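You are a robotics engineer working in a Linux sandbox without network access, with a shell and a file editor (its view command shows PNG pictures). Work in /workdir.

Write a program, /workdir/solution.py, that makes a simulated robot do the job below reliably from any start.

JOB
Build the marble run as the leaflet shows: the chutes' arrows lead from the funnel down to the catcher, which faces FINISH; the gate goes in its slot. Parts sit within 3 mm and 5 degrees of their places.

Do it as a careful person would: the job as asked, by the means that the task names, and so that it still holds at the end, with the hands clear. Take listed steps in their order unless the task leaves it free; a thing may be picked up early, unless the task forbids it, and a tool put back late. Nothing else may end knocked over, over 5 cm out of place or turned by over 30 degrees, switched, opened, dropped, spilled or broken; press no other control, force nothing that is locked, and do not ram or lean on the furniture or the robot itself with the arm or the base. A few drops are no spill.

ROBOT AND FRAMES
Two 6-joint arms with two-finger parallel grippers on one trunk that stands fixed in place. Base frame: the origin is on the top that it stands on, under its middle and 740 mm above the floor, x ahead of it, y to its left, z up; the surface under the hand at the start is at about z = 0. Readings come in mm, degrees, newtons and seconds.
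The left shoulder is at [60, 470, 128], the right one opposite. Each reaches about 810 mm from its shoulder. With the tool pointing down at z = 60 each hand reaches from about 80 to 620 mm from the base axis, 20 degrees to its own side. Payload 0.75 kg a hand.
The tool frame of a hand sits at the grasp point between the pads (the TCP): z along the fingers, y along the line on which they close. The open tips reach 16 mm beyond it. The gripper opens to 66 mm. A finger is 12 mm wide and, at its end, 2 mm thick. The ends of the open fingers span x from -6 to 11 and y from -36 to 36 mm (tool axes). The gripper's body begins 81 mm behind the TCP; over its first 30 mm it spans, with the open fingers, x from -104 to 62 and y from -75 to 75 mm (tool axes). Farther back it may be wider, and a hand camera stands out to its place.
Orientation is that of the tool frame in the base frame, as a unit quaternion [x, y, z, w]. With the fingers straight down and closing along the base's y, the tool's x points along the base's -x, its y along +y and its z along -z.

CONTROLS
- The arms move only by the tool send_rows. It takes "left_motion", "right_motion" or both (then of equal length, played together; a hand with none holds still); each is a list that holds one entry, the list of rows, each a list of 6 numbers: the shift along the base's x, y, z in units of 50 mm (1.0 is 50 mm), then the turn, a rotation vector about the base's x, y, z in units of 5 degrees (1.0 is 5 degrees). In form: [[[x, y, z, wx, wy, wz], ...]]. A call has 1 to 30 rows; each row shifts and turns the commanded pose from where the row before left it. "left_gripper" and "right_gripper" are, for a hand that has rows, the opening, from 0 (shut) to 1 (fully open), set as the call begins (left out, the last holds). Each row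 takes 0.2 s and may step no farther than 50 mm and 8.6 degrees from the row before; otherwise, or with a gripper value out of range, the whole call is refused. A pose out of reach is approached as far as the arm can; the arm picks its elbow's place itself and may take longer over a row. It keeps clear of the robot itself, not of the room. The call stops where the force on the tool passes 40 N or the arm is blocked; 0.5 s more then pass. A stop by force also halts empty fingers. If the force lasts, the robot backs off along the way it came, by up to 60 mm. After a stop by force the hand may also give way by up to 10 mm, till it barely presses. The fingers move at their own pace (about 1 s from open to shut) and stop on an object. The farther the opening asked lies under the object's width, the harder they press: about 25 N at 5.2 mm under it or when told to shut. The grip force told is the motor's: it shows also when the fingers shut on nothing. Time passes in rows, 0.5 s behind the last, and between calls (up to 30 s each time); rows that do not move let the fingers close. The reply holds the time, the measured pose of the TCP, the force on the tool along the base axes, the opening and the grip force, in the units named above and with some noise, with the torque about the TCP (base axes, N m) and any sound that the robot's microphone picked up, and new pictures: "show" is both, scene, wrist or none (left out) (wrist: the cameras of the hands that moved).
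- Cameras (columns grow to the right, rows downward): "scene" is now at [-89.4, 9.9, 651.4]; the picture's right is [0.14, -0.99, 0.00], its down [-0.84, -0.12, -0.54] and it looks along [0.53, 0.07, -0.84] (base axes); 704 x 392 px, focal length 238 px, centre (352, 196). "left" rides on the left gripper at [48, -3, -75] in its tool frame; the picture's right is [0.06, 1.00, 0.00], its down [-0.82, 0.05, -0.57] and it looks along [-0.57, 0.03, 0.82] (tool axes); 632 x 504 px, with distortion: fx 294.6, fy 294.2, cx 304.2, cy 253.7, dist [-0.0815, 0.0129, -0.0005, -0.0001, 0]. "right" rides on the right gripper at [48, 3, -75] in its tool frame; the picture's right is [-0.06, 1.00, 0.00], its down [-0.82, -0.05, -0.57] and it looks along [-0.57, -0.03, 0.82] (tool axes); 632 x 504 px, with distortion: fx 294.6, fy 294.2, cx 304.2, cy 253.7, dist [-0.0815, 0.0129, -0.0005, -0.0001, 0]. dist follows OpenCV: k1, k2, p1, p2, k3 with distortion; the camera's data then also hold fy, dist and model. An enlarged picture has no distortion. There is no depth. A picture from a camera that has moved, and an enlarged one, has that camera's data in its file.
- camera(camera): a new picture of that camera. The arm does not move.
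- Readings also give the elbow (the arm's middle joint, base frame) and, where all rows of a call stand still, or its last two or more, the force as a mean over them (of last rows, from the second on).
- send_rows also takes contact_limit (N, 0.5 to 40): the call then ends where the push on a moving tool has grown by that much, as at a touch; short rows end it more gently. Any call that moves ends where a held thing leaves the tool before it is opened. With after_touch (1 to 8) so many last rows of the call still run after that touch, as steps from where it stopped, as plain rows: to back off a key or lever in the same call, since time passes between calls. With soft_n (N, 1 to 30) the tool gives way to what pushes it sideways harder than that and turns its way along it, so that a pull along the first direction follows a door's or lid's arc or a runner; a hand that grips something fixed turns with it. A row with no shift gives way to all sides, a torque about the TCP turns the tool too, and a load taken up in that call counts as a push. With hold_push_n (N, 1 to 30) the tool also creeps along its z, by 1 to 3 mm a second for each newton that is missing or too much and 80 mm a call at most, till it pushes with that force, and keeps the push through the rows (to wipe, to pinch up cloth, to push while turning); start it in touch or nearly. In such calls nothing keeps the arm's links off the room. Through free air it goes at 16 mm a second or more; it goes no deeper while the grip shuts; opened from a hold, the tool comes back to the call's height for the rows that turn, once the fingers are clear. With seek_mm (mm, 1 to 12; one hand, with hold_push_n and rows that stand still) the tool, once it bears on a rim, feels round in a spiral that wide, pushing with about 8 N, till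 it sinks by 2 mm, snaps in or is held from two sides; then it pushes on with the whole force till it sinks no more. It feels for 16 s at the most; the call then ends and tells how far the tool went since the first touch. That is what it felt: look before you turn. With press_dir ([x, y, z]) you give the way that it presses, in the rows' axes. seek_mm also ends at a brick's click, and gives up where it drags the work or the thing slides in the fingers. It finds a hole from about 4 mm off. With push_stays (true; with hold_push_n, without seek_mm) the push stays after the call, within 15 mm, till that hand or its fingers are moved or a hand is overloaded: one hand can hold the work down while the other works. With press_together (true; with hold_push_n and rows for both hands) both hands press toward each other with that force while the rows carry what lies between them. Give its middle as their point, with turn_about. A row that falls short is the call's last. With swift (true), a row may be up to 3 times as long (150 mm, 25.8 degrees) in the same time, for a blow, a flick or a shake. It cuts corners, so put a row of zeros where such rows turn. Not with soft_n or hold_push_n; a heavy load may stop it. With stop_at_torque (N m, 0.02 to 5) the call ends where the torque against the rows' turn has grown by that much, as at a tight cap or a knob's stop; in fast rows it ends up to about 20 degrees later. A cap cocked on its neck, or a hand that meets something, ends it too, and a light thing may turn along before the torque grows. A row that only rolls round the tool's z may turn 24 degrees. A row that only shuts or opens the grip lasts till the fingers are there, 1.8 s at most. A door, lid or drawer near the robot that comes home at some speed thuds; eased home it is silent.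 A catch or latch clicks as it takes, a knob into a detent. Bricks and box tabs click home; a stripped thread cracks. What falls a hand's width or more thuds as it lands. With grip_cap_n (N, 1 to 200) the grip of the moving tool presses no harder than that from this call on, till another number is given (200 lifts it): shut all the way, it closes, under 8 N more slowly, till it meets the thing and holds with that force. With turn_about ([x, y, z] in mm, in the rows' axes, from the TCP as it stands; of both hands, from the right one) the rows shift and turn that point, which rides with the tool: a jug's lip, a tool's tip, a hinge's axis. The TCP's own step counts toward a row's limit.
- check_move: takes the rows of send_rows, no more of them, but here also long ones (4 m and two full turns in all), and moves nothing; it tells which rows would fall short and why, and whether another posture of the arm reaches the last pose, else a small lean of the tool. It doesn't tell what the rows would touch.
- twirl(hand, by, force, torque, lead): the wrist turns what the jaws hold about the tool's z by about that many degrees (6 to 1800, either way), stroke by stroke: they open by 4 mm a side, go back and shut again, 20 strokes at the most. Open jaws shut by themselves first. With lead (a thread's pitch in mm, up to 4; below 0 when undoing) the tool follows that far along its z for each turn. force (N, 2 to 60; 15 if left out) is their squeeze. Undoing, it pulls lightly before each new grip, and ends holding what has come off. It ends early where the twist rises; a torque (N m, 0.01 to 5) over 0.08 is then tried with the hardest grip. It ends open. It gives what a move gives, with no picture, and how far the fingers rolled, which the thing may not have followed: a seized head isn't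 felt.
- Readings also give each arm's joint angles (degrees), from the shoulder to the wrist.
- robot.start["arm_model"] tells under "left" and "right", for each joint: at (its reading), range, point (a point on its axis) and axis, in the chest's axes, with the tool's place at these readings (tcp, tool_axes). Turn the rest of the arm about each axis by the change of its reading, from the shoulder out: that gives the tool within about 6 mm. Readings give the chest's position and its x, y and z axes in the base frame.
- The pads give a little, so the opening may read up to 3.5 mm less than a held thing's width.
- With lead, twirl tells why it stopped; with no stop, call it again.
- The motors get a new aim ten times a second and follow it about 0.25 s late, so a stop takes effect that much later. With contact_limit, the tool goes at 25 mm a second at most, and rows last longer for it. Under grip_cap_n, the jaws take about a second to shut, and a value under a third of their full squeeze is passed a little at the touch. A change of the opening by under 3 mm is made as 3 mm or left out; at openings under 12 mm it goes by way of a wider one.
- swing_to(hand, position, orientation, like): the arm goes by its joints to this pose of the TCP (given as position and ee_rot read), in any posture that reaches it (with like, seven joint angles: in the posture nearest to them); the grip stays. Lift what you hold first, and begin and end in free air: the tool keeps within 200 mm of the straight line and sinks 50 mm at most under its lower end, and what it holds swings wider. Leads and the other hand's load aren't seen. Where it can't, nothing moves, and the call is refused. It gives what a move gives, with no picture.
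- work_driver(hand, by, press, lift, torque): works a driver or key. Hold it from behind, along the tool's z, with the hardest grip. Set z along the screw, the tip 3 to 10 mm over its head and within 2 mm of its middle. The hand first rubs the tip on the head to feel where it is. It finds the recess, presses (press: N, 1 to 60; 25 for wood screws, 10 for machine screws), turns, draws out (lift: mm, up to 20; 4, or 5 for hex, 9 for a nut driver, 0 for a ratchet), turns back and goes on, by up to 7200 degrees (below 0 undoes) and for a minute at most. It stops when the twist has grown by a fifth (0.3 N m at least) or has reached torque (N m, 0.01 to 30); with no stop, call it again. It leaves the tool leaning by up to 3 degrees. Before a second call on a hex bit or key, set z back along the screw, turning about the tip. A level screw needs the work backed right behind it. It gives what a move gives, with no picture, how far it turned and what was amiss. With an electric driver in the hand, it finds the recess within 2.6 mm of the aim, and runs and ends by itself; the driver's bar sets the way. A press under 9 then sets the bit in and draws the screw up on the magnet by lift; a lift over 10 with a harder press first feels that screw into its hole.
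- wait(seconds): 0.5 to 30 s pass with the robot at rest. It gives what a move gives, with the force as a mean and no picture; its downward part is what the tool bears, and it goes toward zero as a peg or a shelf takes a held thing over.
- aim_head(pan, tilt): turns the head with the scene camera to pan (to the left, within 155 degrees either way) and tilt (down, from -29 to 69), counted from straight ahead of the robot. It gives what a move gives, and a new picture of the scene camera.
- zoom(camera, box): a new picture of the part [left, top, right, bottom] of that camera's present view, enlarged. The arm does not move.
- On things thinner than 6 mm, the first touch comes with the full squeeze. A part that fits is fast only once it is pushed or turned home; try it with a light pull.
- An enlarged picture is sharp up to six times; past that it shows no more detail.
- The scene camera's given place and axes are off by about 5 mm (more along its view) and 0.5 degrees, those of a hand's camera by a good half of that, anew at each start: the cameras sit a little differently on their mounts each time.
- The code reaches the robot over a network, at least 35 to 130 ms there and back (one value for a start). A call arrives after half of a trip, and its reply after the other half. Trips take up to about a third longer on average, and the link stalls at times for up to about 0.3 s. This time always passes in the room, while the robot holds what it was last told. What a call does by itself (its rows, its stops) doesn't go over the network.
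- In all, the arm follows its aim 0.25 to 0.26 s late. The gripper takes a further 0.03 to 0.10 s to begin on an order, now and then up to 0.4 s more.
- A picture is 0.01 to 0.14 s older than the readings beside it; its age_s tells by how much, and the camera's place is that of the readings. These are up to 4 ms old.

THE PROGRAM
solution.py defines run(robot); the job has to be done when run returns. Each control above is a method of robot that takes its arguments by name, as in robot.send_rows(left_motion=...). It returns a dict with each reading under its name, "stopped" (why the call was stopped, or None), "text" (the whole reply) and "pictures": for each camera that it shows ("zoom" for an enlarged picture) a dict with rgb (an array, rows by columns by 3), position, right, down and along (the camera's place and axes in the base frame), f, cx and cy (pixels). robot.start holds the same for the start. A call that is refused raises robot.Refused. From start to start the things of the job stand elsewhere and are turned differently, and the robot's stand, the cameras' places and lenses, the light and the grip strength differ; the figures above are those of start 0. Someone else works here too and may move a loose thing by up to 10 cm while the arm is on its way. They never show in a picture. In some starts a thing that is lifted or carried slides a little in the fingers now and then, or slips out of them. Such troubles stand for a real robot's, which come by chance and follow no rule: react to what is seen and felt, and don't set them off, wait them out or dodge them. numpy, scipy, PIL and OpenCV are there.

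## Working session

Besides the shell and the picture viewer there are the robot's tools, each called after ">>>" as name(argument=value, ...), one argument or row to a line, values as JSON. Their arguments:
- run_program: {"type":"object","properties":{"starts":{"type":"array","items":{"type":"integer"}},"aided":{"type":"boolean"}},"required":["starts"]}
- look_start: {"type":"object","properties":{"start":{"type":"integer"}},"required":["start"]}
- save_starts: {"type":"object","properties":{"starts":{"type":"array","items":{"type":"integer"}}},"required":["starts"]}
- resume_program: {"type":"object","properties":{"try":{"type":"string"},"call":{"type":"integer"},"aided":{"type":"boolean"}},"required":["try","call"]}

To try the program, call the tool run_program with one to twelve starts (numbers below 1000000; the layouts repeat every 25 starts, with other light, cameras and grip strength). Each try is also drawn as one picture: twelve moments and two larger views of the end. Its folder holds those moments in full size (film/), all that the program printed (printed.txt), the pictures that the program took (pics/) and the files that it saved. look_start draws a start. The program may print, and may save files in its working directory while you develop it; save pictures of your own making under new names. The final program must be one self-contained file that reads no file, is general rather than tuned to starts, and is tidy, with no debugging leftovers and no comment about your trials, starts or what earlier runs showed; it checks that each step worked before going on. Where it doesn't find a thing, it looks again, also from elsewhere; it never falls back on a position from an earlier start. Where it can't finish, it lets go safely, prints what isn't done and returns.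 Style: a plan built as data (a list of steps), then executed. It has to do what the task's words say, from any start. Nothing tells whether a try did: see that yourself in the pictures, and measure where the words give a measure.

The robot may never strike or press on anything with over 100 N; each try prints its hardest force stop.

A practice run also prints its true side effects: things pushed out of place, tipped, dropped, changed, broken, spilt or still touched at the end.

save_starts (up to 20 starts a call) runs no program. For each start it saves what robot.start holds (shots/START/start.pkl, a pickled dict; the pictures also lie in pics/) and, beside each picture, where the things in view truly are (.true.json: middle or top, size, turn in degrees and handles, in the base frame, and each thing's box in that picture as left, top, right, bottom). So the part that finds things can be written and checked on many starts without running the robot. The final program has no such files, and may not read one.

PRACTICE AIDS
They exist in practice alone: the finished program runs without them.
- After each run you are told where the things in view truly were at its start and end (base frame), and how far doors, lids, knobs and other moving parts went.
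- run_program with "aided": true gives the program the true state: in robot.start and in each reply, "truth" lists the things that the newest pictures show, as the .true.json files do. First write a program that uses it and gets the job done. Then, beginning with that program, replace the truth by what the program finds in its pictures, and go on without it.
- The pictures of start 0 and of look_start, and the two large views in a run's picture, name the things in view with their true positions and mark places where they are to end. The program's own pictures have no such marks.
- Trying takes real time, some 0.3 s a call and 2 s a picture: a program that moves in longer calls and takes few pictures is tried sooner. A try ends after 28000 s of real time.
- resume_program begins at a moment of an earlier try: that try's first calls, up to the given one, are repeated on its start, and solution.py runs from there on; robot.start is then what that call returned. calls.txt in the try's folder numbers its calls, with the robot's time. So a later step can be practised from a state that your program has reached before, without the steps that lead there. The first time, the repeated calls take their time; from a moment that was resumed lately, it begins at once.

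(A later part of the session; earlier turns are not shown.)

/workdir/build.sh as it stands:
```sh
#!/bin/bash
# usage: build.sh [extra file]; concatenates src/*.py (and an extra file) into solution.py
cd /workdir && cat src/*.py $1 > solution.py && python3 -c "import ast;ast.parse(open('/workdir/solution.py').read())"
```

```bash
cd /workdir; cat src/e_arm.py src/f_plan.py
```

```text
# ---------------------------------------------------------------- an arm

class Trouble(Exception):
    """Something did not go as planned."""


FRICTION = np.array([0.16, 1.0, 0.47, 0.18, 0.23, 0.18])
SAG = np.array([0.0, 1.0, -0.5, 0.0, 0.1, 0.0])
SAG_PER_REACH = -2.3 / 500
ERROR_SPREAD = np.r_[2, 1, 1, 2.5, 2.5, 2.5, 4, 4, 4, 0.3, 0.3, 0.3, 10, 10, 2, 0.3, 0.3]


class Arm:
    """One arm. Joint angles are those of the readings; tool and camera poses are true ones, in the world.

    The joints are soft and stick, so the aim leads each joint by its sag and its friction, which a Kalman filter
    keeps up to date. The readings are off by joint offsets and by the mounts, which sights of the board give.
    """

    def __init__(self, robot, side):
        self.robot, self.side = robot, side
        self.shoulder = np.array(robot.start["arm_model"][side]["point"][1]) + robot.start["chest position"]
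        self.park = np.array([np.sign(self.shoulder[1]) * 60, -30, 100, 0, 100, 0])
        self.read(robot.start)
        self.mount = inv(self.told) @ View(robot.start["pictures"][side]).told
        self.sights, self.gain, self.held, self.hold, self.reply = [], np.ones(3), None, None, robot.start
        self.adopt(np.zeros(17), self.mount)
        self.sag, self.friction = SAG.copy(), FRICTION.copy()
        self.doubt = np.diag(np.square(np.r_[np.zeros(6), 0.05, 0.3, 0.3, 0.1, 0.2, 0.1, 0.25 * FRICTION]))
        self.lose_aim(shifted(self.told, 8 * UP))

    def read(self, reply):
        self.told = pose(reply[self.side + "_position"], Rotation.from_quat(reply[self.side + "_ee_rot"]).as_matrix())
        self.q = solve_joints(self.shoulder, self.told)
        if self.q is None:
            mirror = -np.sign(self.shoulder[1])
            self.q = np.delete(reply[self.side + "_joint angles"], 2) * [mirror, 1, 1, mirror, 1, mirror]
        self.gap = reply[self.side + "_finger_gap"]
        self.force = np.array(reply.get(self.side + "_mean force", reply[self.side + "_contact_force"]))

    def lose_aim(self, likeliest_aim):
        self.aim, self.lead = likeliest_aim, np.zeros(6)
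        self.doubt[:6], self.doubt[:, :6] = 0, 0
        self.doubt[:6, :6] = np.diag(np.square([3, 3, 6, 1, 1, 0.5]))

    def adopt(self, errors, lens):
        """errors: of the joints (6), the camera's mount (6) and the base (5); lens: the camera in the tool frame."""
        self.errors, self.lens = errors, lens
        self.base, self.flange = twist(np.r_[errors[12:], 0]), self.mount @ twist(errors[6:12]) @ inv(lens)
        self.from_world, self.from_tool = inv(self.base), inv(self.flange)

    def tool_at(self, q):
        return self.base @ chain(self.shoulder, q + self.errors[:6])[2] @ self.flange

    @property
    def tool(self):
        return self.tool_at(self.q)

    def joints_for(self, T, margin=0.0):
        q = solve_joints(self.shoulder, self.from_world @ T @ self.from_tool)
        if q is None:
            return None
        q -= self.errors[:6]
        return q if (JOINT_LOW + margin < q).all() and (q < JOINT_HIGH - margin).all() else None

    def balls(self, q, gap):
        """The fingers, and the hand's body with the forearm, as balls in the world."""
        elbow, wrist, _ = chain(self.shoulder, q)
        forearm = [(*(wrist + t * (elbow - wrist)), 38) for t in (0.2, 0.4, 0.6)]
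        fingers, body = (placed(self.tool_at(q), balls) for balls in hand_balls(round(gap)))
        return fingers, np.vstack([body, forearm])

    def look(self):
        self.send([], show="wrist")
        view = View(self.reply["pictures"][self.side], self.gain)
        view.T, view.blockers = self.tool @ self.lens, [(make_fingers(round(self.gap)), self.tool)]
        return view

    def learn_errors(self, view, believed, fit):
        """Take in one more sight: a thing that stands at the believed pose was fitted in the view."""
        information = np.linalg.inv(np.linalg.inv(fit.information + 1e-4 * np.eye(6)) + np.diag([0.2] * 3 + [0.01] * 3))
        values, vectors = np.linalg.eigh(information)
        sight = self.q, inv(view.T) @ fit.T, inv(believed), (vectors * np.sqrt(values)).T
        self.sights = self.sights[:8] + self.sights[8:][-15:] + [sight]

        def residuals(e):
            base, mount = twist(np.r_[e[12:], 0]), self.mount @ twist(e[6:12])
            return np.concatenate([W @ untwist(back @ base @ chain(self.shoulder, q + e[:6])[2] @ mount @ seen)
                                   for q, seen, back, W in self.sights] + [e / ERROR_SPREAD])

        self.adopt(least_squares(residuals, self.errors, loss="soft_l1", f_scale=2, max_nfev=10).x, self.lens)

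    def droop(self, q):
        reach = np.linalg.norm(chain(np.zeros(3), q)[2][:2, 3])
        return self.sag + SAG_PER_REACH * reach * np.eye(6)[1]

    def learn_friction(self, start, ways):
        """Update the aim, the sag and the friction from where the joints that last moved one way have come to rest."""
        aimed = solve_joints(self.shoulder, self.aim)
        nudged = [solve_joints(self.shoulder, stepped(self.aim, 0.01 * e)) for e in np.eye(6)]
        if any(q is None for q in [aimed, *nudged]):
            return
        self.doubt[6:12, 6:12] += np.diag(np.square(FRICTION ** 0.5 * min(0.04 + 0.02 * abs(self.q - start).max(), 0.3)))
        H = np.c_[-(np.array(nudged) - aimed).T / 0.01, np.eye(6), np.diag(ways)]
        surprise = aimed - self.q - self.droop(self.q) - ways * self.friction
        used = (ways != 0) & (abs(self.q - start) > 0.08) & (abs(surprise) < 4)
        H = H[used]
        gain = self.doubt @ H.T @ np.linalg.inv(H @ self.doubt @ H.T + 0.06**2 * np.eye(len(H)))
        change = gain @ surprise[used]
        self.doubt -= gain @ H @ self.doubt
        self.aim, self.sag = stepped(self.aim, change[:6]), self.sag + change[6:12]
        self.friction = np.clip(self.friction + change[12:], 0.3 * FRICTION, 2 * FRICTION)
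        aimed = solve_joints(self.shoulder, self.aim)
        if aimed is not None:
            self.lead = aimed - self.q - self.droop(self.q)

    def send(self, aims, rest=1, opening=None, **options):
        """Play the aims as rows, and tell whether the arm was free to follow them."""
        rows = []
        for aim in aims:
            d = difference(aim, self.aim)
            n = int(max(np.linalg.norm(d[:3]) / 49, np.linalg.norm(d[3:]) / 8.4)) + 1
            rows += [(d / n / [50, 50, 50, 5, 5, 5]).tolist()] * n
            self.aim = aim
        rows += [[0.0] * 6] * rest
        if opening is not None:
            options[self.side + "_gripper"] = float(np.clip(opening / 66, 0, 1))
        for k in range(0, len(rows), 30):
            self.reply = self.robot.send_rows(**{self.side + "_motion": [rows[k:k + 30]]}, **options)
            self.read(self.reply)
            if self.reply["stopped"] or any("out of reach" in key for key in self.reply):
                self.lose_aim(shifted(self.told, 4 * UP))
                return False
        return True

    def follow(self, path, pace=36.0, free=True, **options):
        """Go through the joint waypoints, at most pace mm a row, and ease into the last."""
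        start, here, ways, lead, aims = self.q, self.q, np.zeros(6), self.lead, []
        for k, goal in enumerate(path):
            length = max(abs(goal - here) @ [8, 8, 7, 0, 0, 0] / 1.4, abs(goal - here).max() * 5, 1e-3)
            marks = list(np.linspace(0, 1, int(length / pace) + 2)[1:])
            if k == len(path) - 1:
                marks[-1:-1] = [1 - left / length for left in (14, 4, 1) if 1.5 * left < length * marks[0]]
            moving = abs(goal - here) > 0.03
            ways = np.where(moving, np.sign(goal - here), ways)
            lead = np.where(moving, ways * self.friction, lead)
            for t in marks:
                q = here + t * (goal - here)
                aims.append(chain(self.shoulder, q + self.droop(q) + lead)[2])
            here = goal
        self.lead = lead
        if not self.send(aims, **options):
            return False
        if free:
            self.learn_friction(start, ways)
        return True

    def reach(self, *poses, **options):
        """Go through tool poses that lie close together."""
        path = [self.joints_for(T) for T in poses]
        if any(q is None for q in path) or abs(np.diff([self.q] + path, axis=0)).max() > 60:
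            raise Trouble("out of reach")
        return self.follow(path, **options)

    def relax(self):
        """Stop pressing on whatever the hand touches."""
        self.lead = np.zeros(6)
        return self.send([chain(self.shoulder, self.q + self.droop(self.q))[2]])

    def set_fingers(self, opening):
        for _ in range(4):
            before = self.gap
            self.send([], rest=4, opening=opening)
            if abs(self.gap - before) < 0.4 or opening > 0 and abs(self.gap - opening) < 1.5:
                break


# ---------------------------------------------------------------- choosing grips and paths

HOVER = 48.0


@dataclass
class Stance:
    """How a hand stands at a part: the part's pose as the grip counts it, and the joint angles there and above."""
    T: np.ndarray
    q: np.ndarray
    hover: np.ndarray
    cost: float


@dataclass
class Move:
    """One pick and place; it is final where it ends in the marble run rather than on the top."""
    part: Part
    arm: Arm
    grip: Grip
    take: Stance
    put: Stance
    final: bool
    cost: float


def short_of(value, wanted, unit):
    return (max(wanted - value, 0) / unit) ** 2


def awkwardness(q):
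    return (short_of(q[2], 50, 20) + short_of(q[4], 35, 12) + short_of(-q[4], -110, 8) + (q[3] / 70) ** 2
            + short_of(-abs(q[5]), -135, 20) + (q[5] / 250) ** 2)


class Planner:
    def __init__(self, bench, arms):
        self.bench, self.arms, self.failures = bench, arms, []

    def crowding(self, arm, q, opening, obstacles):
        fingers, body = arm.balls(q, opening)
        floor = np.where(self.bench.over_board(fingers[:, :3]), PLATE, 0)
        near = fingers[fingers[:, 2] - floor > 8]
        tips = obstacles.clearance(near if floor.any() and len(near) < len(fingers) else fingers, 12)
        bulk = min(obstacles.clearance(body, 25), 2 * (body[:, 2] - body[:, 3]).min())
        if (fingers[:, 2] - floor).min() < 0.5 or tips < 1 or bulk < 3:
            return np.inf
        clutter = self.bench.clutter.clearance(np.vstack([fingers, body]), 8)
        return short_of(tips, 12, 4) + short_of(bulk, 25, 8) + short_of(clutter, 8, 5)

    def stance(self, arm, kind, T, grip, obstacles, limit=np.inf):
        """The best way for an arm to take that grip on a part at pose T, if there is one that costs under limit."""
        reachable = []
        for twin in kind.twins:
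            tool = T @ twin @ grip.T
            q = arm.joints_for(tool, 3) if tool[2, 2] < -0.45 and abs(tool[2, 1]) < 0.3 else None
            hover = None if q is None else arm.joints_for(shifted(tool, HOVER * UP), 1)
            if hover is not None and abs(hover - q).max() < 35:
                failed = sum(who is arm and np.linalg.norm(difference(tool, where)) < 25 for who, where in self.failures)
                cost = (awkwardness(q) + awkwardness(hover)) / 2 + 40 * tool[2, 1] ** 2 + 4 * failed
                reachable.append(Stance(T @ twin, q, hover, cost))
        best = None
        for stance in sorted(reachable, key=lambda s: s.cost):
            if stance.cost < limit:
                stance.cost += self.crowding(arm, stance.q, grip.opening, obstacles)
                if stance.cost < limit:
                    best, limit = stance, stance.cost
        return best

    def stances(self, kind, T, obstacles):
        found = {(arm, grip): self.stance(arm, kind, T, grip, obstacles) for arm in self.arms for grip in kind.grips}
        return {key: stance for key, stance in found.items() if stance}

    def cheapest(self, kind, T, obstacles, partners, limit):
        """Of the arms and grips that serve at the other end, the one best at pose T too: (cost, arm, grip, stance)."""
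        best = None
        for (arm, grip), other in sorted(partners.items(), key=lambda item: item[1].cost + item[0][1].oddness):
            sunk = other.cost + grip.oddness
            stance = self.stance(arm, kind, T, grip, obstacles, limit - sunk) if sunk < limit else None
            if stance:
                limit = sunk + stance.cost
                best = limit, arm, grip, stance
        return best

    def free_places(self, kind, rest, obstacles, count):
        """Poses in which a part can be set down on a clear patch of the top, with what their tightness costs."""
        rng, bench, yaws = np.random.default_rng(len(self.failures)), self.bench, np.arange(0, 360, 15)
        T0 = kind.lying(rest, 0, np.zeros(3))
        for _ in range(20 * count):
            place = rng.uniform(40, 560), np.clip(rng.normal(0, 170), -450, 450), 0
            T = pose(place, rot("z", rng.choice(yaws))) @ T0
            balls = placed(T, kind.balls)
            gap = min(obstacles.clearance(balls, 35), bench.clutter.clearance(balls, 35))
            if gap > 12 and not bench.over_board(balls[:, :3], 12).any() and bench.on_top(balls[:, :3]).all():
                yield T, short_of(gap, 35, 15)
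                count -= 1
                if not count:
                    return

    def by_way_of_the_top(self, part, takes, puts, obstacles, limit):
        """The first of two moves, which sets the part down for the other hand or for another grip."""
        kind, best = part.kind, None
        for T, cost in self.free_places(kind, kind.rests[0], obstacles, 260):
            second = self.cheapest(kind, T, obstacles, puts, limit - cost)
            first = second and self.cheapest(kind, T, obstacles, takes, limit - cost - second[0])
            if first:
                limit, (_, arm, grip, stance) = cost + first[0] + second[0], first
                best = Move(part, arm, grip, takes[arm, grip], stance, False, limit + 7)
        return best

    def towards_upright(self, part, takes, obstacles):
        """A move that leaves a part nearer to its usual way up, or else just elsewhere."""
        kind = part.kind
        for rest in kind.rests:
            options = [(found[0] + cost, *found[1:]) for T, cost in self.free_places(kind, rest, obstacles, 60)
                       if (found := self.cheapest(kind, T, obstacles, takes, np.inf))]
            if options:
                cost, arm, grip, stance = min(options, key=lambda option: option[0])
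                return Move(part, arm, grip, takes[arm, grip], stance, False, cost + 30)
        return None

    def move(self, part, goal):
        """The next move that brings a part towards its goal, or None."""
        obstacles = self.bench.obstacles(without=part)
        takes, puts = (self.stances(part.kind, T, obstacles) for T in (part.T, goal))
        if not takes or not puts:
            return None
        moves = [Move(part, arm, grip, take, puts[arm, grip], True, take.cost + puts[arm, grip].cost + grip.oddness)
                 for (arm, grip), take in takes.items() if (arm, grip) in puts]
        best = min(moves, key=lambda move: move.cost, default=None)
        limit = best.cost - 7 if best else np.inf
        if limit > min(s.cost for s in takes.values()) + min(s.cost for s in puts.values()):
            best = self.by_way_of_the_top(part, takes, puts, obstacles, limit) or best
        return best or self.towards_upright(part, takes, obstacles)

    def gap_at(self, arm, q, obstacles):
        balls = np.vstack(arm.balls(q, arm.gap))
        if arm.held:
            balls = np.vstack([balls, placed(arm.tool_at(q) @ arm.hold, arm.held.kind.balls)])
        return min(obstacles.clearance(balls, 30), self.bench.clutter.clearance(balls, 30), (balls[:, 2] - balls[:, 3]).min())

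    def raised(self, arm, q):
        """Joint angles higher and higher above q, drawn in where the arm is too short, and the tucked posture."""
        T, steps = arm.tool_at(q), [[]]
        inward = (arm.shoulder - T[:3, 3]) * [1, 1, 0] / np.linalg.norm((arm.shoulder - T[:3, 3])[:2])
        for rise in (30, 70, 120, 180):
            for pull in (0, 0.3, 0.7, 1.2, -0.3, -0.7):
                up = arm.joints_for(shifted(T, rise * (UP + pull * inward)), 1)
                if up is not None and abs(up - q).max() < 60:
                    steps.append([up])
                    break
        return steps + [steps[-1] + [np.r_[q[0], arm.park[1:5], q[5]]]]

    def path(self, arm, goal):
        """Joint waypoints to the goal that keep clear of everything, no higher than need be."""
        obstacles = self.bench.obstacles(without=arm.held)
        ends = [self.gap_at(arm, q, obstacles) for q in (arm.q, goal)]
        pairs = itertools.product(enumerate(self.raised(arm, arm.q)), enumerate(self.raised(arm, goal)))
        best, widest = None, -np.inf
        for (_, leaving), (_, coming) in sorted(pairs, key=lambda pair: pair[0][0] + pair[1][0]):
            path, least = [arm.q, *leaving, *coming[::-1], goal], np.inf
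            for a, b in zip(path, path[1:]):
                for q in np.linspace(a, b, int(abs(b - a) @ [8, 8, 7, 3, 3, 1.5] / 22) + 2)[1:]:
                    if least > widest:
                        wanted = min(24, *[gap - 2 + 0.25 * np.linalg.norm((arm.tool_at(q) - arm.tool_at(end))[:2, 3])
                                           for gap, end in zip(ends, (arm.q, goal))])
                        least = min(least, self.gap_at(arm, q, obstacles) - wanted)
            if least >= 0:
                return path[1:]
            if least > widest:
                best, widest = path[1:], least
        if widest < -16:
            raise Trouble("no clear path")
        return best

    def viewpoints(self, arm, count):
        """Postures, unlike each other, from which the hand's camera sees the board."""
        rng, obstacles, found = np.random.default_rng(0), self.bench.obstacles(), []
        middle = self.bench.board[:3, 3] + PLATE * UP
        for _ in range(2500):
            R = (rot("z", heading(middle - arm.shoulder)) @ rot("x", rng.uniform(-22, 22))
                 @ pointing(middle, 0, rng.uniform(-10, 40))[:3, :3] @ rot("z", rng.uniform(-140, 140)))
            eye = middle - R @ [-0.4, 0, 0.92] * rng.uniform(200, 280)
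            q = arm.joints_for(pose(eye - R @ arm.lens[:3, 3], R), 8)
            if q is not None and q[2] > 40 and arm.tool_at(q)[2, 3] > 130 and self.gap_at(arm, q, obstacles) >= 30:
                found.append(q)
                if len(found) == 150:
                    break
        chosen = [min(found, key=awkwardness)] if found else []
        while len(chosen) < min(count, len(found)):
            chosen.append(max(found, key=lambda q: min(np.linalg.norm((q - c) * [2, 1, 1, 1, 1, 0.5]) for c in chosen)))
        return chosen[:1] + sorted(chosen[1:], key=lambda q: q[5])
```

```bash
cd /workdir; cat src/g_build.py devlog.py
```

```text
# ---------------------------------------------------------------- the job

@dataclass(frozen=True)
class Step:
    """A part, its storey, and its socket or the sockets that it runs from and to; rise is above the storey's floor."""
    kind: str
    storey: int
    sockets: str
    rise: float = 0.0
    entry: float = SPIGOT

    def goal(self):
        """The part's pose in the board's frame. What stands on one socket faces FINISH, at the board's -x edge."""
        ends = np.array([SOCKETS[name] for name in self.sockets])
        yaw = heading(ends[-1] - ends[0]) if len(ends) > 1 else 180
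        return pose((*ends.mean(0), SOCKET_TOP - SPIGOT + STOREY * self.storey + self.rise), rot("z", yaw))

    def __str__(self):
        return f"{self.kind} on {' to '.join(self.sockets)}, storey {self.storey}"


# Socket A is the one by FINISH, B the one beside it, and C the far one.
PLAN = [
    Step("catcher", 0, "A"), Step("column", 0, "B"), Step("column", 0, "C"),
    Step("blue chute", 1, "CA"), Step("column", 1, "B"),
    Step("red chute", 2, "BC"), Step("column", 2, "A"),
    Step("purple chute", 3, "AB"), Step("column", 3, "C"),
    Step("green chute", 4, "CA"),
    Step("gate", 4, "CA", rise=SLOT_FLOOR, entry=13.0), Step("funnel", 5, "C"),
]


class Builder:
    def __init__(self, robot):
        self.robot, self.bench = robot, Bench(make_kinds())
        self.arms = [Arm(robot, side) for side in ("left", "right")]
        self.planner, self.done = Planner(self.bench, self.arms), {}

    # ---- getting about

    def travel(self, arm, goal):
        if not arm.follow(self.planner.path(arm, goal)):
            raise Trouble(f"the {arm.side} arm was stopped on its way")

    def park(self, arm):
        if abs(arm.q - arm.park).max() > 4:
            self.travel(arm, arm.park)

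    def clear_the_view(self):
        """From the starting postures, draw the hands up and swing them aside."""
        for arm in self.arms:
            arm.follow([np.r_[arm.q[0], arm.park[1:5], arm.q[5]], arm.park])

    # ---- looking

    def scene(self, pan=0, tilt=60):
        """A sharp picture of the whole view of the scene camera, put together from enlarged tiles."""
        height, width = self.robot.aim_head(pan=pan, tilt=tilt)["pictures"]["scene"]["rgb"].shape[:2]
        w, h = width // 4, height // 4
        tiles = [[self.robot.zoom(camera="scene", box=[i * w, j * h, (i + 1) * w, (j + 1) * h])["pictures"]["zoom"]
                  for i in range(4)] for j in range(4)]
        view = View({**tiles[0][0], "rgb": np.vstack([np.hstack([tile["rgb"] for tile in row]) for row in tiles])})
        view.balance()
        return view

    def wanted(self):
        names = [step.kind for step in PLAN if step not in self.done]
        return {name: names.count(name) for name in self.bench.kinds if name in names}

    def survey(self):
        bench = self.bench
        for pan, tilt in ((0, 60), (-15, 52), (15, 66)):
            view = self.scene(pan, tilt)
            if bench.find_board(view):
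                if bench.leaflet is None:
                    bench.find_surroundings(view)
                bench.survey(view, self.wanted())
                return
        raise Trouble("the board is not to be seen")

    def calibrate(self, arm):
        """Learn, from sights of the board and of the fingers, where the hand truly is for given readings."""
        bench, spread = self.bench, np.array([22, 22, 8, 3, 3, 3])
        for q in self.planner.viewpoints(arm, 8):
            self.travel(arm, q)
            view = arm.look()
            if not arm.sights:
                view.balance()
                arm.gain = view.gain
            fit = Fit(bench.board)
            for shrink in (1, 0.5, 0.25):
                if fit.match < 0.8:
                    fit = max(fit, locate(view, bench.board_shape, fit.T, shrink * spread / (1 + len(arm.sights)), bench.others()),
                              key=lambda f: f.match)
            if fit.match > 0.6:
                arm.learn_errors(view, bench.board, fit)
        if len(arm.sights) < 4:
            raise Trouble(f"the {arm.side} camera does not find the board")
        self.travel(arm, np.r_[arm.q[0], 10, 75, 0, 90, 0] if False else arm.q)
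        for opening in (66, 36):
            arm.set_fingers(opening)
            view = arm.look()
            fingers, view.blockers = make_fingers(round(arm.gap, 1)), []
            fit = locate(view, fingers, arm.tool, np.array([3, 3, 3, 0.3, 0.3, 0.3]) / (1 if opening == 66 else 2))
            if fit.match > 0.6:
                arm.adopt(arm.errors, inv(fit.T) @ view.T)
        self.park(arm)

    def sight(self, view, part, T, spread, blockers):
        """The part's pose in a view of a hand's camera, if it is within about spread of T."""
        local = view.around(moved(T, part.kind.middle), part.kind.radius + 3 * spread[:3].max() + 6)
        fit = locate(local, part.kind.shape, T, spread, blockers, part.kind.colour)
        return fit.T if likeness(local, part.kind, fit, view.blockers) > 0.5 else None

    def check_hold(self, arm, grip, view):
        """See how the part sits in the fingers now."""
        if arm.gap < grip.width - 8:
            arm.held = None
            raise Trouble("nothing is in the fingers")
        for spread in ((1.5, 1.5, 1.5, 2, 2, 2), (5, 3, 5, 8, 8, 8)):
            T = self.sight(view, arm.held, arm.tool @ arm.hold, np.array(spread), ())
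            if T is not None:
                arm.hold = inv(arm.tool) @ T
                return
        raise Trouble(f"the {arm.held.kind.name} sits askew in the fingers")

    def sight_structure(self, arm, view, blockers, without=None):
        """The board's pose, with all that is built on it, in a view of a hand's camera."""
        shape = self.bench.structure(without)
        for spread in (1, 3):
            fit = locate(view, shape, self.bench.board, spread * np.array([1.5, 1.5, 1.5, 0.3, 0.3, 0.3]), blockers)
            if fit.match > 0.55 and fit.count > 40:
                return fit
        raise Trouble("the marble run is not where it was")

    # ---- handling

    def take(self, move):
        arm, part, grip, T = move.arm, move.part, move.grip, move.take.T
        for other in self.arms:
            if other is not arm:
                self.park(other)
        arm.set_fingers(grip.opening)
        self.travel(arm, move.take.hover)
        for height, across, turn in ((HOVER - 12, 5, 3), (0, 1.5, 1.5), (0, 1.5, 1.5), (0, 1.5, 1.5), (None, 0, 0)):
            if height is None:
                break
            T = self.sight(arm.look(), part, T, loosely(T, across, 1.5, 0.5, turn), self.bench.others(part))
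            if T is None:
                raise Trouble(f"the {part.kind.name} is not where it was")
            off = untwist(inv(arm.tool) @ T @ grip.T)
            if not height and np.linalg.norm(off[:3]) < 2.2:
                break
            if not arm.reach(shifted(T @ grip.T, height * UP), pace=12):
                raise Trouble("the hand was stopped on its way down")
        arm.set_fingers(0)
        arm.held, arm.hold, part.seated = part, inv(grip.T), False
        arm.relax()
        if not arm.reach(shifted(arm.tool, (HOVER - 8) * UP), pace=12):
            raise Trouble("the hand was stopped on its way up")
        self.check_hold(arm, grip, arm.look())

    def let_go(self, arm, grip):
        arm.relax()
        arm.held.T, arm.held = arm.tool @ arm.hold, None
        arm.set_fingers(grip.opening)
        arm.reach(shifted(arm.tool, (HOVER - 8) * UP), pace=12)

    def set_down(self, move):
        arm = move.arm
        self.travel(arm, move.put.hover)
        self.check_hold(arm, move.grip, arm.look())
        tool = move.put.T @ inv(arm.hold)
        arm.reach(shifted(tool, 12 * UP), pace=12)
        arm.reach(shifted(tool, -3 * UP), pace=5, free=False)
        self.let_go(arm, move.grip)

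    def line_up(self, move, step):
        """Bring the held part just over its place; returns that place as the hand's camera sees it."""
        arm, kind = move.arm, move.part.kind
        goal = inv(self.bench.board) @ move.put.T
        for turn, height in enumerate((16, 5, 4.5, 4, 4, 4, 4, 4, 4)):
            view = arm.look()
            self.check_hold(arm, move.grip, view)
            T = arm.tool @ arm.hold
            fit = self.sight_structure(arm, view, [(kind.shape, T)] + [(p.kind.shape, p.T) for p in self.bench.parts if not p.seated and p is not move.part], move.part)
            target = fit.T @ goal
            miss = moved(T, kind.feet) - moved(target, kind.feet)
            if turn > 1 and np.linalg.norm(miss[:, :2], axis=1).max() < 0.5 + 0.1 * turn and miss[:, 2].max() < step.entry + 8:
                break
            if not arm.reach(shifted(target, (step.entry + height) * UP) @ inv(arm.hold), pace=10):
                raise Trouble("the hand was stopped over the marble run")
        return target

    def seat(self, move, step):
        arm = move.arm
        self.travel(arm, move.put.hover)
        for attempt in range(4):
            target = self.line_up(move, step)
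            tool = target @ inv(arm.hold)
            arm.reach(shifted(tool, (step.entry - 3) * UP), shifted(tool, -4 * UP), pace=4, free=False)
            if (arm.tool - tool)[2, 3] < step.entry - 3:
                arm.reach(shifted(tool, -15 * UP), pace=6, free=False)
                if (arm.tool - tool)[2, 3] < 2.5:
                    break
            arm.reach(shifted(tool, (step.entry + 12) * UP), pace=10)
        else:
            raise Trouble(f"the {step.kind} does not go in")
        self.let_go(arm, move.grip)
        part, view = move.part, arm.look()
        fit = self.sight_structure(arm, view, [(part.kind.shape, part.T)], part)
        goal = inv(self.bench.board) @ move.put.T
        T = self.sight(view, part, fit.T @ goal, np.array([2, 2, 3, 2, 2, 3]), [(self.bench.structure(part), fit.T)])
        if T is None:
            raise Trouble(f"the {step.kind} is not in its place")
        off = untwist(inv(fit.T @ goal) @ T)
        if np.linalg.norm(off[:3]) > 2.2 or np.linalg.norm(off[3:]) > 4:
            part.T = self.bench.board @ inv(fit.T) @ T
            return
        part.T, part.seated, self.done[step] = move.put.T, True, part

    def next_move(self, step):
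        goal = self.bench.board @ step.goal()
        parts = [part for part in self.bench.parts if part.kind.name == step.kind and not part.seated]
        later = [self.bench.board @ s.goal() for s in PLAN if s.kind == step.kind and s not in self.done]

        def strain(part, T):
            shoulder = min((arm.shoulder for arm in self.arms), key=lambda p: np.linalg.norm(p - part.middle))
            return np.linalg.norm((T[:3, 3] - shoulder)[:2]) ** 3

        def left_over(part):
            rest = [other for other in parts if other is not part]
            return min(sum(map(strain, (part, *order), later)) for order in itertools.permutations(rest))

        best = None
        for part in sorted(parts, key=left_over):
            move = self.planner.move(part, goal)
            if move and (best is None or move.cost < best.cost - 5):
                best = move
            if best and best.cost < 6:
                break
        if best is None:
            raise Trouble(f"no {step.kind} within reach")
        return best

    def carry_out(self, step):
        for _ in range(10):
            move = self.next_move(step)
            self.take(move)
            self.seat(move, step) if move.final else self.set_down(move)
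            if step in self.done:
                return


def run(robot):
    builder = Builder(robot)
    builder.clear_the_view()
    builder.survey()
    for arm in builder.arms:
        builder.calibrate(arm)
    builder.bench.base = pose(np.mean([arm.base[:3, 3] for arm in builder.arms], axis=0))
    for step in PLAN:
        builder.carry_out(step)
    for arm in builder.arms:
        builder.park(arm)


# ======== development logging (not part of the final program)
import pickle as _pk, time as _time, traceback as _tb
np.set_printoptions(precision=1, suppress=True, linewidth=200)
_D = dict(fits=[], tiles=[]); _S = dict(n=0, robot=None, t=_time.time(), clock=0)
def _p(*a): print(f"[{_S['n']:3d} {_S['clock']:4.0f}s]", *a)
class _Robot:
    def __init__(s, r): s._r = r; s.start = r.start; s.Refused = r.Refused
    def __getattr__(s, k):
        f = getattr(s._r, k)
        def g(**kw):
            r = f(**kw); _S['n'] += 1; _S['clock'] = r.get('clock', _S['clock']); _S['last'] = r
            if r.get('stopped') or any('out of reach' in x for x in r): _p('  STOP', r.get('stopped'), [(x, r[x]) for x in r if 'out of reach' in x])
            snd = [(x, r[x]) for x in r if 'sound' in x or 'hear' in x]
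            if snd: _p('  SOUND', snd)
            return r
        return g
def _wrap(cls, name, after=None, before=None):
    f = getattr(cls, name)
    def g(s, *a, **k):
        if before: before(s, *a, **k)
        t = _time.process_time(); r = f(s, *a, **k)
        if after: after(s, r, _time.process_time() - t, *a, **k)
        return r
    setattr(cls, name, g)
_locate = locate
def locate(view, shape, guess, spread, blockers=(), colour=None):
    fit = _locate(view, shape, guess, spread, blockers, colour)
    if view.dist.any():
        P, D = outline(view, shape, fit.T, blockers)
        _D['fits'].append(dict(n=_S['n'], colour=colour, match=fit.match, count=fit.count, off=untwist(inv(guess) @ fit.T), uv=(view.pixels(moved(fit.T, P)) - view.centre).astype(np.float32)))
        _S['fit'] = fit
        if VERBOSE: _p('    fit', colour, f'{fit.match:.2f}', fit.count, untwist(inv(guess) @ fit.T))
    return fit
_likeness = likeness
def likeness(view, kind, fit, blockers=()):
    v = _likeness(view, kind, fit, blockers)
    if view.dist.any() and v < 0.65: _p('    low likeness', kind.name, f'{v:.2f} match {fit.match:.2f} n {fit.count}')
    return v
VERBOSE = True
def _surv(s, r, t):
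    b = s.bench; _p('survey', f'{t:.0f}s', 'board', untwist(b.board)[[0, 1, 5]], 'leaflet', None if b.leaflet is None else untwist(b.leaflet)[[0, 1, 5]], 'wall', round(b.wall), '|', *[f"{p.kind.name.split()[0]}({p.middle[0]:.0f},{p.middle[1]:.0f},{p.middle[2]:.0f}{'' if p.T[2,2]>.95 else ' t%.0f'%angle(p.T[:3,2],UP)})" for p in b.parts if not p.seated])
_wrap(Builder, 'survey', _surv)
def _sc(s, r, t, *a): _D['tiles'].append((_S['n'], r.told, r.f, r.centre))
_wrap(Builder, 'scene', _sc)
_wrap(Builder, 'calibrate', lambda s, r, t, arm: _p('calibrated', arm.side, len(arm.sights), f'{t:.0f}s', arm.errors, 'lens', untwist(inv(arm.mount) @ arm.lens)))
def _mv(s, m, t, step):
    lean = lambda st: angle(-(st.T @ m.grip.T)[:3, 2], UP)
    _p('MOVE', step, m.arm.side, 'final' if m.final else f'stage {untwist(m.put.T)[[0,1]]}', f'from {m.part.middle[:2]} cost {m.cost:.1f} ({m.take.cost:.1f},{m.put.cost:.1f}) lean {lean(m.take):.0f},{lean(m.put):.0f} plan {t:.1f}s')
_wrap(Builder, 'next_move', _mv)
_wrap(Builder, 'take', lambda s, r, t, m: _p('  taken gap', m.arm.gap, 'hold', untwist(m.grip.T @ m.arm.hold)))
def _lu(s, target, t, m, step):
    T = m.arm.tool @ m.arm.hold; _S['target'] = target
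    _p('  lined up', difference(T, target), 'hold', untwist(m.grip.T @ m.arm.hold), 'target-belief', difference(target, m.put.T), f"match {_S['fit'].match:.2f}")
_wrap(Builder, 'line_up', _lu)
def _re(arm, r, t, *poses, **k):
    if k.get('free') is False and arm.held is not None: _p('    pressed', difference(arm.tool, poses[-1])[:3], 'vs target', difference(arm.tool @ arm.hold, _S['target']) if 'target' in _S else '', 'F', arm.force)
_wrap(Arm, 'reach', _re)
_wrap(Builder, 'set_down', None, lambda s, m: _S.pop('target', None))
_wrap(Builder, 'seat', lambda s, r, t, m, step: _p('  seated' if step in s.done else '  NOT SEATED', _D['fits'][-1]['off'], f"{_D['fits'][-1]['match']:.2f}"))
_init = Trouble.__init__
def _tr(s, *a): Exception.__init__(s, *a); _p('  TROUBLE', *a)
Trouble.__init__ = _tr
_run = run
def run(robot):
    try: _run(_Robot(robot))
    except Exception: _tb.print_exc(file=__import__('sys').stdout)
    _p('end; real', round(_time.time() - _S['t']), 'cpu', round(_time.process_time()))
    _pk.dump(_D, open('log.pkl', 'wb'))
```

>>> run_program(
  starts=[28],
)

```text
start 28: the program ran to its end; ended at 274 s after 115 calls; force stops 0; side effects: run column is still touched; picture: runs/012_start28/film.png
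truly, at the start (base frame, mm): tower column middle [320.0, -252.0, 20.0], turned -173.0 degrees; tower column middle [390.0, -186.0, 20.0], turned 85.0 degrees; tower column middle [63.0, -324.0, 20.0], turned 165.0 degrees; tower column middle [352.0, 411.0, 20.0], turned 136.0 degrees; tower column middle [239.0, 413.0, 20.0], turned -88.0 degrees; marble chute middle [230.0, 164.0, 20.0], turned 148.0 degrees; marble chute middle [225.0, -312.0, 20.0], turned 107.0 degrees; marble chute middle [450.0, 292.0, 20.0], turned 27.0 degrees; marble chute middle [417.0, -375.0, 20.0], turned -26.0 degrees; marble catcher middle [261.0, 304.0, 20.0], turned 121.0 degrees; start funnel middle [145.0, 281.0, 16.0], turned 59.0 degrees; start gate middle [20.0, -207.0, 7.0], turned -167.0 degrees; marble run board middle [235.0, -70.0, 16.0], turned -90.0 degrees; marble run leaflet middle [527.0, -45.0, 133.0], turned -89.0 degrees; crank handle middle [285.0, 525.0, 13.0], turned -90.0 degrees
truly, at the end (base frame, mm): tower column middle [204.0, -134.0, 93.0], turned -143.0 degrees; tower column middle [390.0, -186.0, 20.0], turned 85.0 degrees; tower column middle [63.0, -324.0, 20.0], turned 165.0 degrees; tower column middle [352.0, 411.0, 20.0], turned 136.0 degrees; tower column middle [239.0, 413.0, 20.0], turned -88.0 degrees; marble chute middle [230.0, 164.0, 20.0], turned 148.0 degrees; marble chute middle [225.0, -312.0, 20.0], turned 107.0 degrees; marble chute middle [450.0, 292.0, 20.0], turned 27.0 degrees; marble catcher middle [188.0, -5.0, 43.0], turned 180.0 degrees; start funnel middle [145.0, 281.0, 16.0], turned 59.0 degrees; start gate middle [20.0, -207.0, 7.0], turned -167.0 degrees; marble run board middle [235.0, -70.0, 16.0], turned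 -90.0 degrees; long spacer middle [175.0, 660.0, 17.0], turned -90.0 degrees; medium spacer middle [175.0, 600.0, 12.0], turned -90.0 degrees; medium spacer middle [235.0, 660.0, 12.0], turned -90.0 degrees; marble run leaflet middle [527.0, -45.0, 133.0], turned -89.0 degrees
97 257 [-0.5 -0.3 -0.1 -0.1  0.  -0.2]
[ 93  229s]     fit teal 0.92 223 [ 0.   0.  -0.   0.  -0.1 -0. ]
[ 93  229s]     fit None 0.97 262 [-0.1 -0.6 -0.1 -0.1  0.  -0.2]
[ 93  229s]   lined up [-0.2 -0.2 11.5 -0.1  0.2 -0.2] hold [ 0.3 -0.3  0.   0.6  1.1 -2.7] target-belief [ 0.1 -0.4 -0.1 -0.1  0.  -0.2] match 0.97
[ 94  231s]     pressed [-0.2  0.3  3.7] vs target [-0.2  0.2 -0.3 -0.2 -0.1 -0.3] F [ 0.   2.7 11.1]
[ 95  232s]     pressed [ 0.5 -0.4 12.4] vs target [ 0.6 -0.8 -2.7 -0.7 -0.1  0.1] F [-0.5  2.2 19. ]
[ 99  238s]     fit None 0.98 307 [-0.  -0.1 -0.2 -0.   0.1 -0.1]
[ 99  238s]     fit teal 0.91 216 [ 0.2  0.   0.  -0.1  0.1 -0.3]
[ 99  238s]   seated [ 0.2  0.   0.  -0.1  0.1 -0.3] 0.91
[ 99  238s] MOVE column on B, storey 0 right final from [ 321.5 -248.2] cost 0.8 (0.0,0.8) lean 0,0 plan 1.0s
[104  258s]     fit white 0.91 166 [ 0.6  0.1  0.   0.1 -0.1 -0.3]
[106  260s]     fit white 0.91 166 [ 0.3  0.2 -0.   0.  -0.1  0. ]
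[108  263s]     fit white 0.90 165 [-0.2  0.1 -0.1  0.  -0.1  0. ]
[113  270s]     fit white 0.90 161 [0.4 0.  0.9 0.3 0.  0. ]
[113  270s]   taken gap 36.8 hold [0.4 0.  0.9 0.3 0.  0. ]
[115  274s]     fit white 0.86 161 [-0.  0.  0.  0.  0.  0.]
[115  274s]     low likeness column 0.49 match 0.86 n 161
[115  274s]     fit white 0.86 161 [-0.1  0.   0.   0.   0.  -0.1]
[115  274s]     low likeness column 0.49 match 0.86 n 161
[115  274s]   TROUBLE the column sits askew in the fingers
Traceback (most recent call last):
  File "solution.py", line 1521, in run
    try: _run(_Robot(robot))
         ~~~~^^^^^^^^^^^^^^^
  File "solution.py", line 1452, in run
    builder.carry_out(step)
    ~~~~~~~~~~~~~~~~~^^^^^^
  File "solution.py", line 1439, in carry_out
    self.seat(move, step) if move.final else self.set_down(move)
    ~~~~~~~~~^^^^^^^^^^^^
  File "solution.py", line 1477, in g
    t = _time.process_time(); r = f(s, *a, **k)
                                  ~^^^^^^^^^^^^
  File "solution.py", line 1388, in seat
    target = self.line_up(move, step)
  File "solution.py", line 1477, in g
    t = _time.process_time(); r = f(s, *a, **k)
                                  ~^^^^^^^^^^^^
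  File "solution.py", line 1373, in line_up
    self.check_hold(arm, move.grip, view)
    ~~~~~~~~~~~~~~~^^^^^^^^^^^^^^^^^^^^^^
  File "solution.py", line 1314, in check_hold
    raise Trouble(f"the {arm.held.kind.name} sits askew in the fingers")
<run_path>.Trouble: the column sits askew in the fingers
[115  274s] end; real 210 cpu 44
```

```bash
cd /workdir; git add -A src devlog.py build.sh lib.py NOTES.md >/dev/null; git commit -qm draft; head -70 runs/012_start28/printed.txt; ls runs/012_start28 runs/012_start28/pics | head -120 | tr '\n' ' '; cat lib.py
```

```text
[ 21   17s] survey 29s board [234.8 -66.8   0.5] leaflet [436.3 -41.8   1.2] wall 633 | funnel(142,283,15) catcher(259,307,19) column(322,-248,20) column(347,415,19) column(235,416,19) column(66,-323,20) column(390,-181,20) gate(21,-205,7 t90) blue(229,167,19) red(227,-310,19) purple(447,297,19) green(421,-371,20)
[ 24   57s]     fit None 0.89 686 [ -7.9 -12.4   6.9  -1.4  -2.6  -4.5]
[ 26   64s]     fit None 0.96 608 [ 0.8 -2.3  0.8 -0.   0.5 -0.4]
[ 28   69s]     fit None 0.91 682 [-0.7 -1.6 -1.   0.   0.4 -0.3]
[ 30   74s]     fit None 0.90 564 [-0.4 -0.2  0.2 -0.  -0.1  0.1]
[ 32   79s]     fit None 0.93 617 [ 0.3 -0.1  0.3  0.1 -0.3 -0. ]
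[ 35   88s]     fit None 0.92 706 [-0.1  0.7  0.1  0.3 -0.1  0.1]
[ 37   94s]     fit None 0.86 668 [-0.4 -0.1  0.1 -0.1 -0.1 -0.2]
[ 39  100s]     fit None 0.86 703 [-0.1  0.5  0.4  0.  -0.1 -0. ]
[ 42  103s]     fit None 0.98 166 [ 0.6 -2.  -2.3 -0.   0.1  0.1]
[ 44  106s]     fit None 0.96 166 [ 0.1  0.  -0.4 -0.  -0.   0. ]
[ 46  116s] calibrated left 8 4s [ 0.7  0.4 -0.4 -0.5  2.4 -3.9  2.  -0.2  2.2 -0.1 -0.1 -0.1  1.5  1.1  1.1 -0.2  0.1] lens [ 1.9 -0.9  2.7 -0.   0.1 -0.2]
[ 49  125s]     fit None 0.85 704 [  2.2  -4.4 -13.2  -2.9  -2.    3.7]
[ 51  131s]     fit None 0.87 744 [-3.8 -2.7 -0.1 -0.5 -0.1 -0.3]
[ 53  136s]     fit None 0.88 712 [-0.2  2.5  2.3  0.7 -0.6  0.1]
[ 55  142s]     fit None 0.87 682 [-0.7 -0.8 -1.1 -0.1 -0.2 -0.1]
[ 57  148s]     fit None 0.94 722 [ 0.3  0.3  0.3  0.3 -0.1  0.1]
[ 60  162s]     fit None 0.89 680 [-0.1  0.2  0.2 -0.  -0.1  0. ]
[ 62  167s]     fit None 0.88 701 [-0.5 -0.2 -0.4  0.1  0.2 -0. ]
[ 64  173s]     fit None 0.83 644 [ 0.2  0.   0.4  0.1 -0.1  0.1]
[ 67  176s]     fit None 0.97 166 [-3.2 -0.9  6.9 -0.2  0.1  0.1]
[ 69  179s]     fit None 0.98 165 [ 0.1  0.  -0.4 -0.1 -0.  -0. ]
[ 71  189s] calibrated right 8 4s [ 0.1  0.1 -0.2  1.9 -1.5  3.1  1.2  1.2 -7.5 -0.3 -0.2 -0.1 -0.5 -0.5  1.1  0.1 -0. ] lens [ 1.   0.9 -7.1 -0.2 -0.2 -0.2]
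[ 71  189s] MOVE catcher on A, storey 0 left final from [258.5 307.2] cost 0.9 (0.0,0.8) lean 1,0 plan 0.9s
[ 74  199s]     fit teal 0.93 224 [ 0.2  0.9 -0.1 -0.1 -0.4  0.5]
[ 76  202s]     fit teal 0.94 225 [ 0.5 -0.1  0.  -0.1 -0.2 -0. ]
[ 78  205s]     fit teal 0.90 224 [-0.1 -0.   0.1  0.  -0.2 -0.1]
[ 83  212s]     fit teal 0.91 224 [ 0.8 -0.2  0.1  0.6 -0.1 -0.9]
[ 83  212s]   taken gap 37.1 hold [ 0.8 -0.2  0.1  0.6 -0.1 -0.9]
[ 85  218s]     fit teal 0.91 223 [-0.4 -0.1 -0.1 -0.   1.  -1.8]
[ 85  218s]     fit None 0.97 307 [-0.3 -0.1 -0.4  0.1  0.  -0.2]
[ 87  222s]     fit teal 0.90 223 [ 0.   0.  -0.   0.1 -0.  -0.1]
[ 87  222s]     fit None 0.97 275 [-0.6 -0.3 -0.4 -0.1  0.1 -0.2]
[ 89  224s]     fit teal 0.91 223 [-0.  -0.   0.  -0.   0.1  0. ]
[ 89  224s]     fit None 0.96 255 [-0.3 -0.5 -0.3 -0.1  0.1 -0.2]
[ 91  226s]     fit teal 0.91 223 [-0.   0.   0.1  0.   0.1 -0. ]
[ 91  226s]     fit None 0.97 257 [-0.5 -0.3 -0.1 -0.1  0.  -0.2]
[ 93  229s]     fit teal 0.92 223 [ 0.   0.  -0.   0.  -0.1 -0. ]
[ 93  229s]     fit None 0.97 262 [-0.1 -0.6 -0.1 -0.1  0.  -0.2]
[ 93  229s]   lined up [-0.2 -0.2 11.5 -0.1  0.2 -0.2] hold [ 0.3 -0.3  0.   0.6  1.1 -2.7] target-belief [ 0.1 -0.4 -0.1 -0.1  0.  -0.2] match 0.97
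[ 94  231s]     pressed [-0.2  0.3  3.7] vs target [-0.2  0.2 -0.3 -0.2 -0.1 -0.3] F [ 0.   2.7 11.1]
[ 95  232s]     pressed [ 0.5 -0.4 12.4] vs target [ 0.6 -0.8 -2.7 -0.7 -0.1  0.1] F [-0.5  2.2 19. ]
[ 99  238s]     fit None 0.98 307 [-0.  -0.1 -0.2 -0.   0.1 -0.1]
[ 99  238s]     fit teal 0.91 216 [ 0.2  0.   0.  -0.1  0.1 -0.3]
[ 99  238s]   seated [ 0.2  0.   0.  -0.1  0.1 -0.3] 0.91
[ 99  238s] MOVE column on B, storey 0 right final from [ 321.5 -248.2] cost 0.8 (0.0,0.8) lean 0,0 plan 1.0s
[104  258s]     fit white 0.91 166 [ 0.6  0.1  0.   0.1 -0.1 -0.3]
[106  260s]     fit white 0.91 166 [ 0.3  0.2 -0.   0.  -0.1  0. ]
[108  263s]     fit white 0.90 165 [-0.2  0.1 -0.1  0.  -0.1  0. ]
[113  270s]     fit white 0.90 161 [0.4 0.  0.9 0.3 0.  0. ]
[113  270s]   taken gap 36.8 hold [0.4 0.  0.9 0.3 0.  0. ]
[115  274s]     fit white 0.86 161 [-0.  0.  0.  0.  0.  0.]
[115  274s]     low likeness column 0.49 match 0.86 n 161
[115  274s]     fit white 0.86 161 [-0.1  0.   0.   0.   0.  -0.1]
[115  274s]     low likeness column 0.49 match 0.86 n 161
[115  274s]   TROUBLE the column sits askew in the fingers
Traceback (most recent call last):
  File "solution.py", line 1521, in run
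    try: _run(_Robot(robot))
         ~~~~^^^^^^^^^^^^^^^
  File "solution.py", line 1452, in run
    builder.carry_out(step)
    ~~~~~~~~~~~~~~~~~^^^^^^
  File "solution.py", line 1439, in carry_out
    self.seat(move, step) if move.final else self.set_down(move)
    ~~~~~~~~~^^^^^^^^^^^^
  File "solution.py", line 1477, in g
    t = _time.process_time(); r = f(s, *a, **k)
                                  ~^^^^^^^^^^^^
  File "solution.py", line 1388, in seat
runs/012_start28: calls.txt film film.png log.pkl pics printed.txt solution.py  runs/012_start28/pics: 000_left.json 000_left.png 000_right.json 000_right.png 000_scene.json 000_scene.png 007_scene.json 007_scene.png 008_zoom.json 008_zoom.png 009_zoom.json 009_zoom.png 010_zoom.json 010_zoom.png 011_zoom.json 011_zoom.png 012_zoom.json 012_zoom.png 013_zoom.json 013_zoom.png 014_zoom.json 014_zoom.png 015_zoom.json 015_zoom.png 016_zoom.json 016_zoom.png 017_zoom.json 017_zoom.png 018_zoom.json 018_zoom.png 019_zoom.json 019_zoom.png 020_zoom.json 020_zoom.png 021_zoom.json 021_zoom.png 022_zoom.json 022_zoom.png 023_zoom.json 023_zoom.png 027_left.json 027_left.png 030_left.json 030_left.png 033_left.json 033_left.png 035_left.json 035_left.png 038_left.json 038_left.png 043_left.json 043_left.png 046_left.json 046_left.png 049_left.json 049_left.png 052_left.json 052_left.png 055_left.json 055_left.png 062_right.json 062_right.png 065_right.json 065_right.png 067_right.json 067_right.png 070_right.json 070_right.png 072_right.json 072_right.png 076_right.json 076_right.png 079_right.json 079_right.png 081_right.json 081_right.png 085_right.json 085_right.png 087_right.json 087_right.png 094_left.json 094_left.png 096_left.json 096_left.png 098_left.json 098_left.png 104_left.json 104_left.png 106_left.json 106_left.png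 109_left.json 109_left.png 111_left.json 111_left.png 113_left.json 113_left.png 115_left.json 115_left.png 122_left.json 122_left.png 128_right.json 128_right.png 131_right.json 131_right.png 133_right.json 133_right.png 138_right.json 138_right.png 141_right.json 141_right.png import json,pickle,glob
from PIL import Image
for f in ('a_geom','b_shapes','c_vision','d_bench','e_arm','f_plan','g_build'): exec(open(f'/workdir/src/{f}.py').read())
np.set_printoptions(precision=2,suppress=True,linewidth=200)
def load(path):
    d=json.load(open(path.replace('.png','.json')))
    d['rgb']=np.array(Image.open(path).convert('RGB')); return d
def draw(v,items,k=1,box=None,blockers=(),gamma=1):
    im=cv2.resize((255*(v.rgb/255.)**gamma).astype(np.uint8),None,fx=k,fy=k,interpolation=cv2.INTER_CUBIC).copy()
    for sh,T in items:
        P,D=outline(v,sh,T,blockers)
        if len(P)<1: continue
        uv,n,_=linearised(v,T,P,D);off,m=v.nearest_edges(uv,n,2)
        for p,g in zip(uv,(abs(off)<1.1)&(m>2)): cv2.circle(im,tuple(int(x) for x in np.round((p+.5)*k-.5)),1,(0,255,255) if g else (255,0,255),-1)
    if box is not None: im=im[max(0,int(box[1]*k)):int(box[3]*k),max(0,int(box[0]*k)):int(box[2]*k)]
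    return im
def crop(v,sh,T,size=400,**kw):
    uv=v.pixels(moved(T,sh.corners()));c=(uv.min(0)+uv.max(0))/2;h=(uv.max(0)-uv.min(0)).max()/2*1.1+4;k=size/2/h
    im=draw(v,[(sh,T)],k,**kw);return cv2.getRectSubPix(im,(size,size),tuple(c*k))
def sheet(ims,cols,out='pics/m1.png'):
    h=max(i.shape[0] for i in ims);w=max(i.shape[1] for i in ims);M=np.zeros((h*((len(ims)+cols-1)//cols),w*cols,3),np.uint8)
    for k,i in enumerate(ims): M[k//cols*h:k//cols*h+i.shape[0],k%cols*w:k%cols*w+i.shape[1]]=i
    Image.fromarray(M).save(out)
def toolpose(r,h): return pose(r[h+'_position'],Rotation.from_quat(r[h+'_ee_rot']).as_matrix())
def mosaic(tiles):
    v=View(tiles[0]);v.rgb=np.vstack([np.hstack([t['rgb'] for t in tiles[4*j:4*j+4]]) for j in range(4)]);v.balance();return vbash: git: command not found
bash: git: command not found
```

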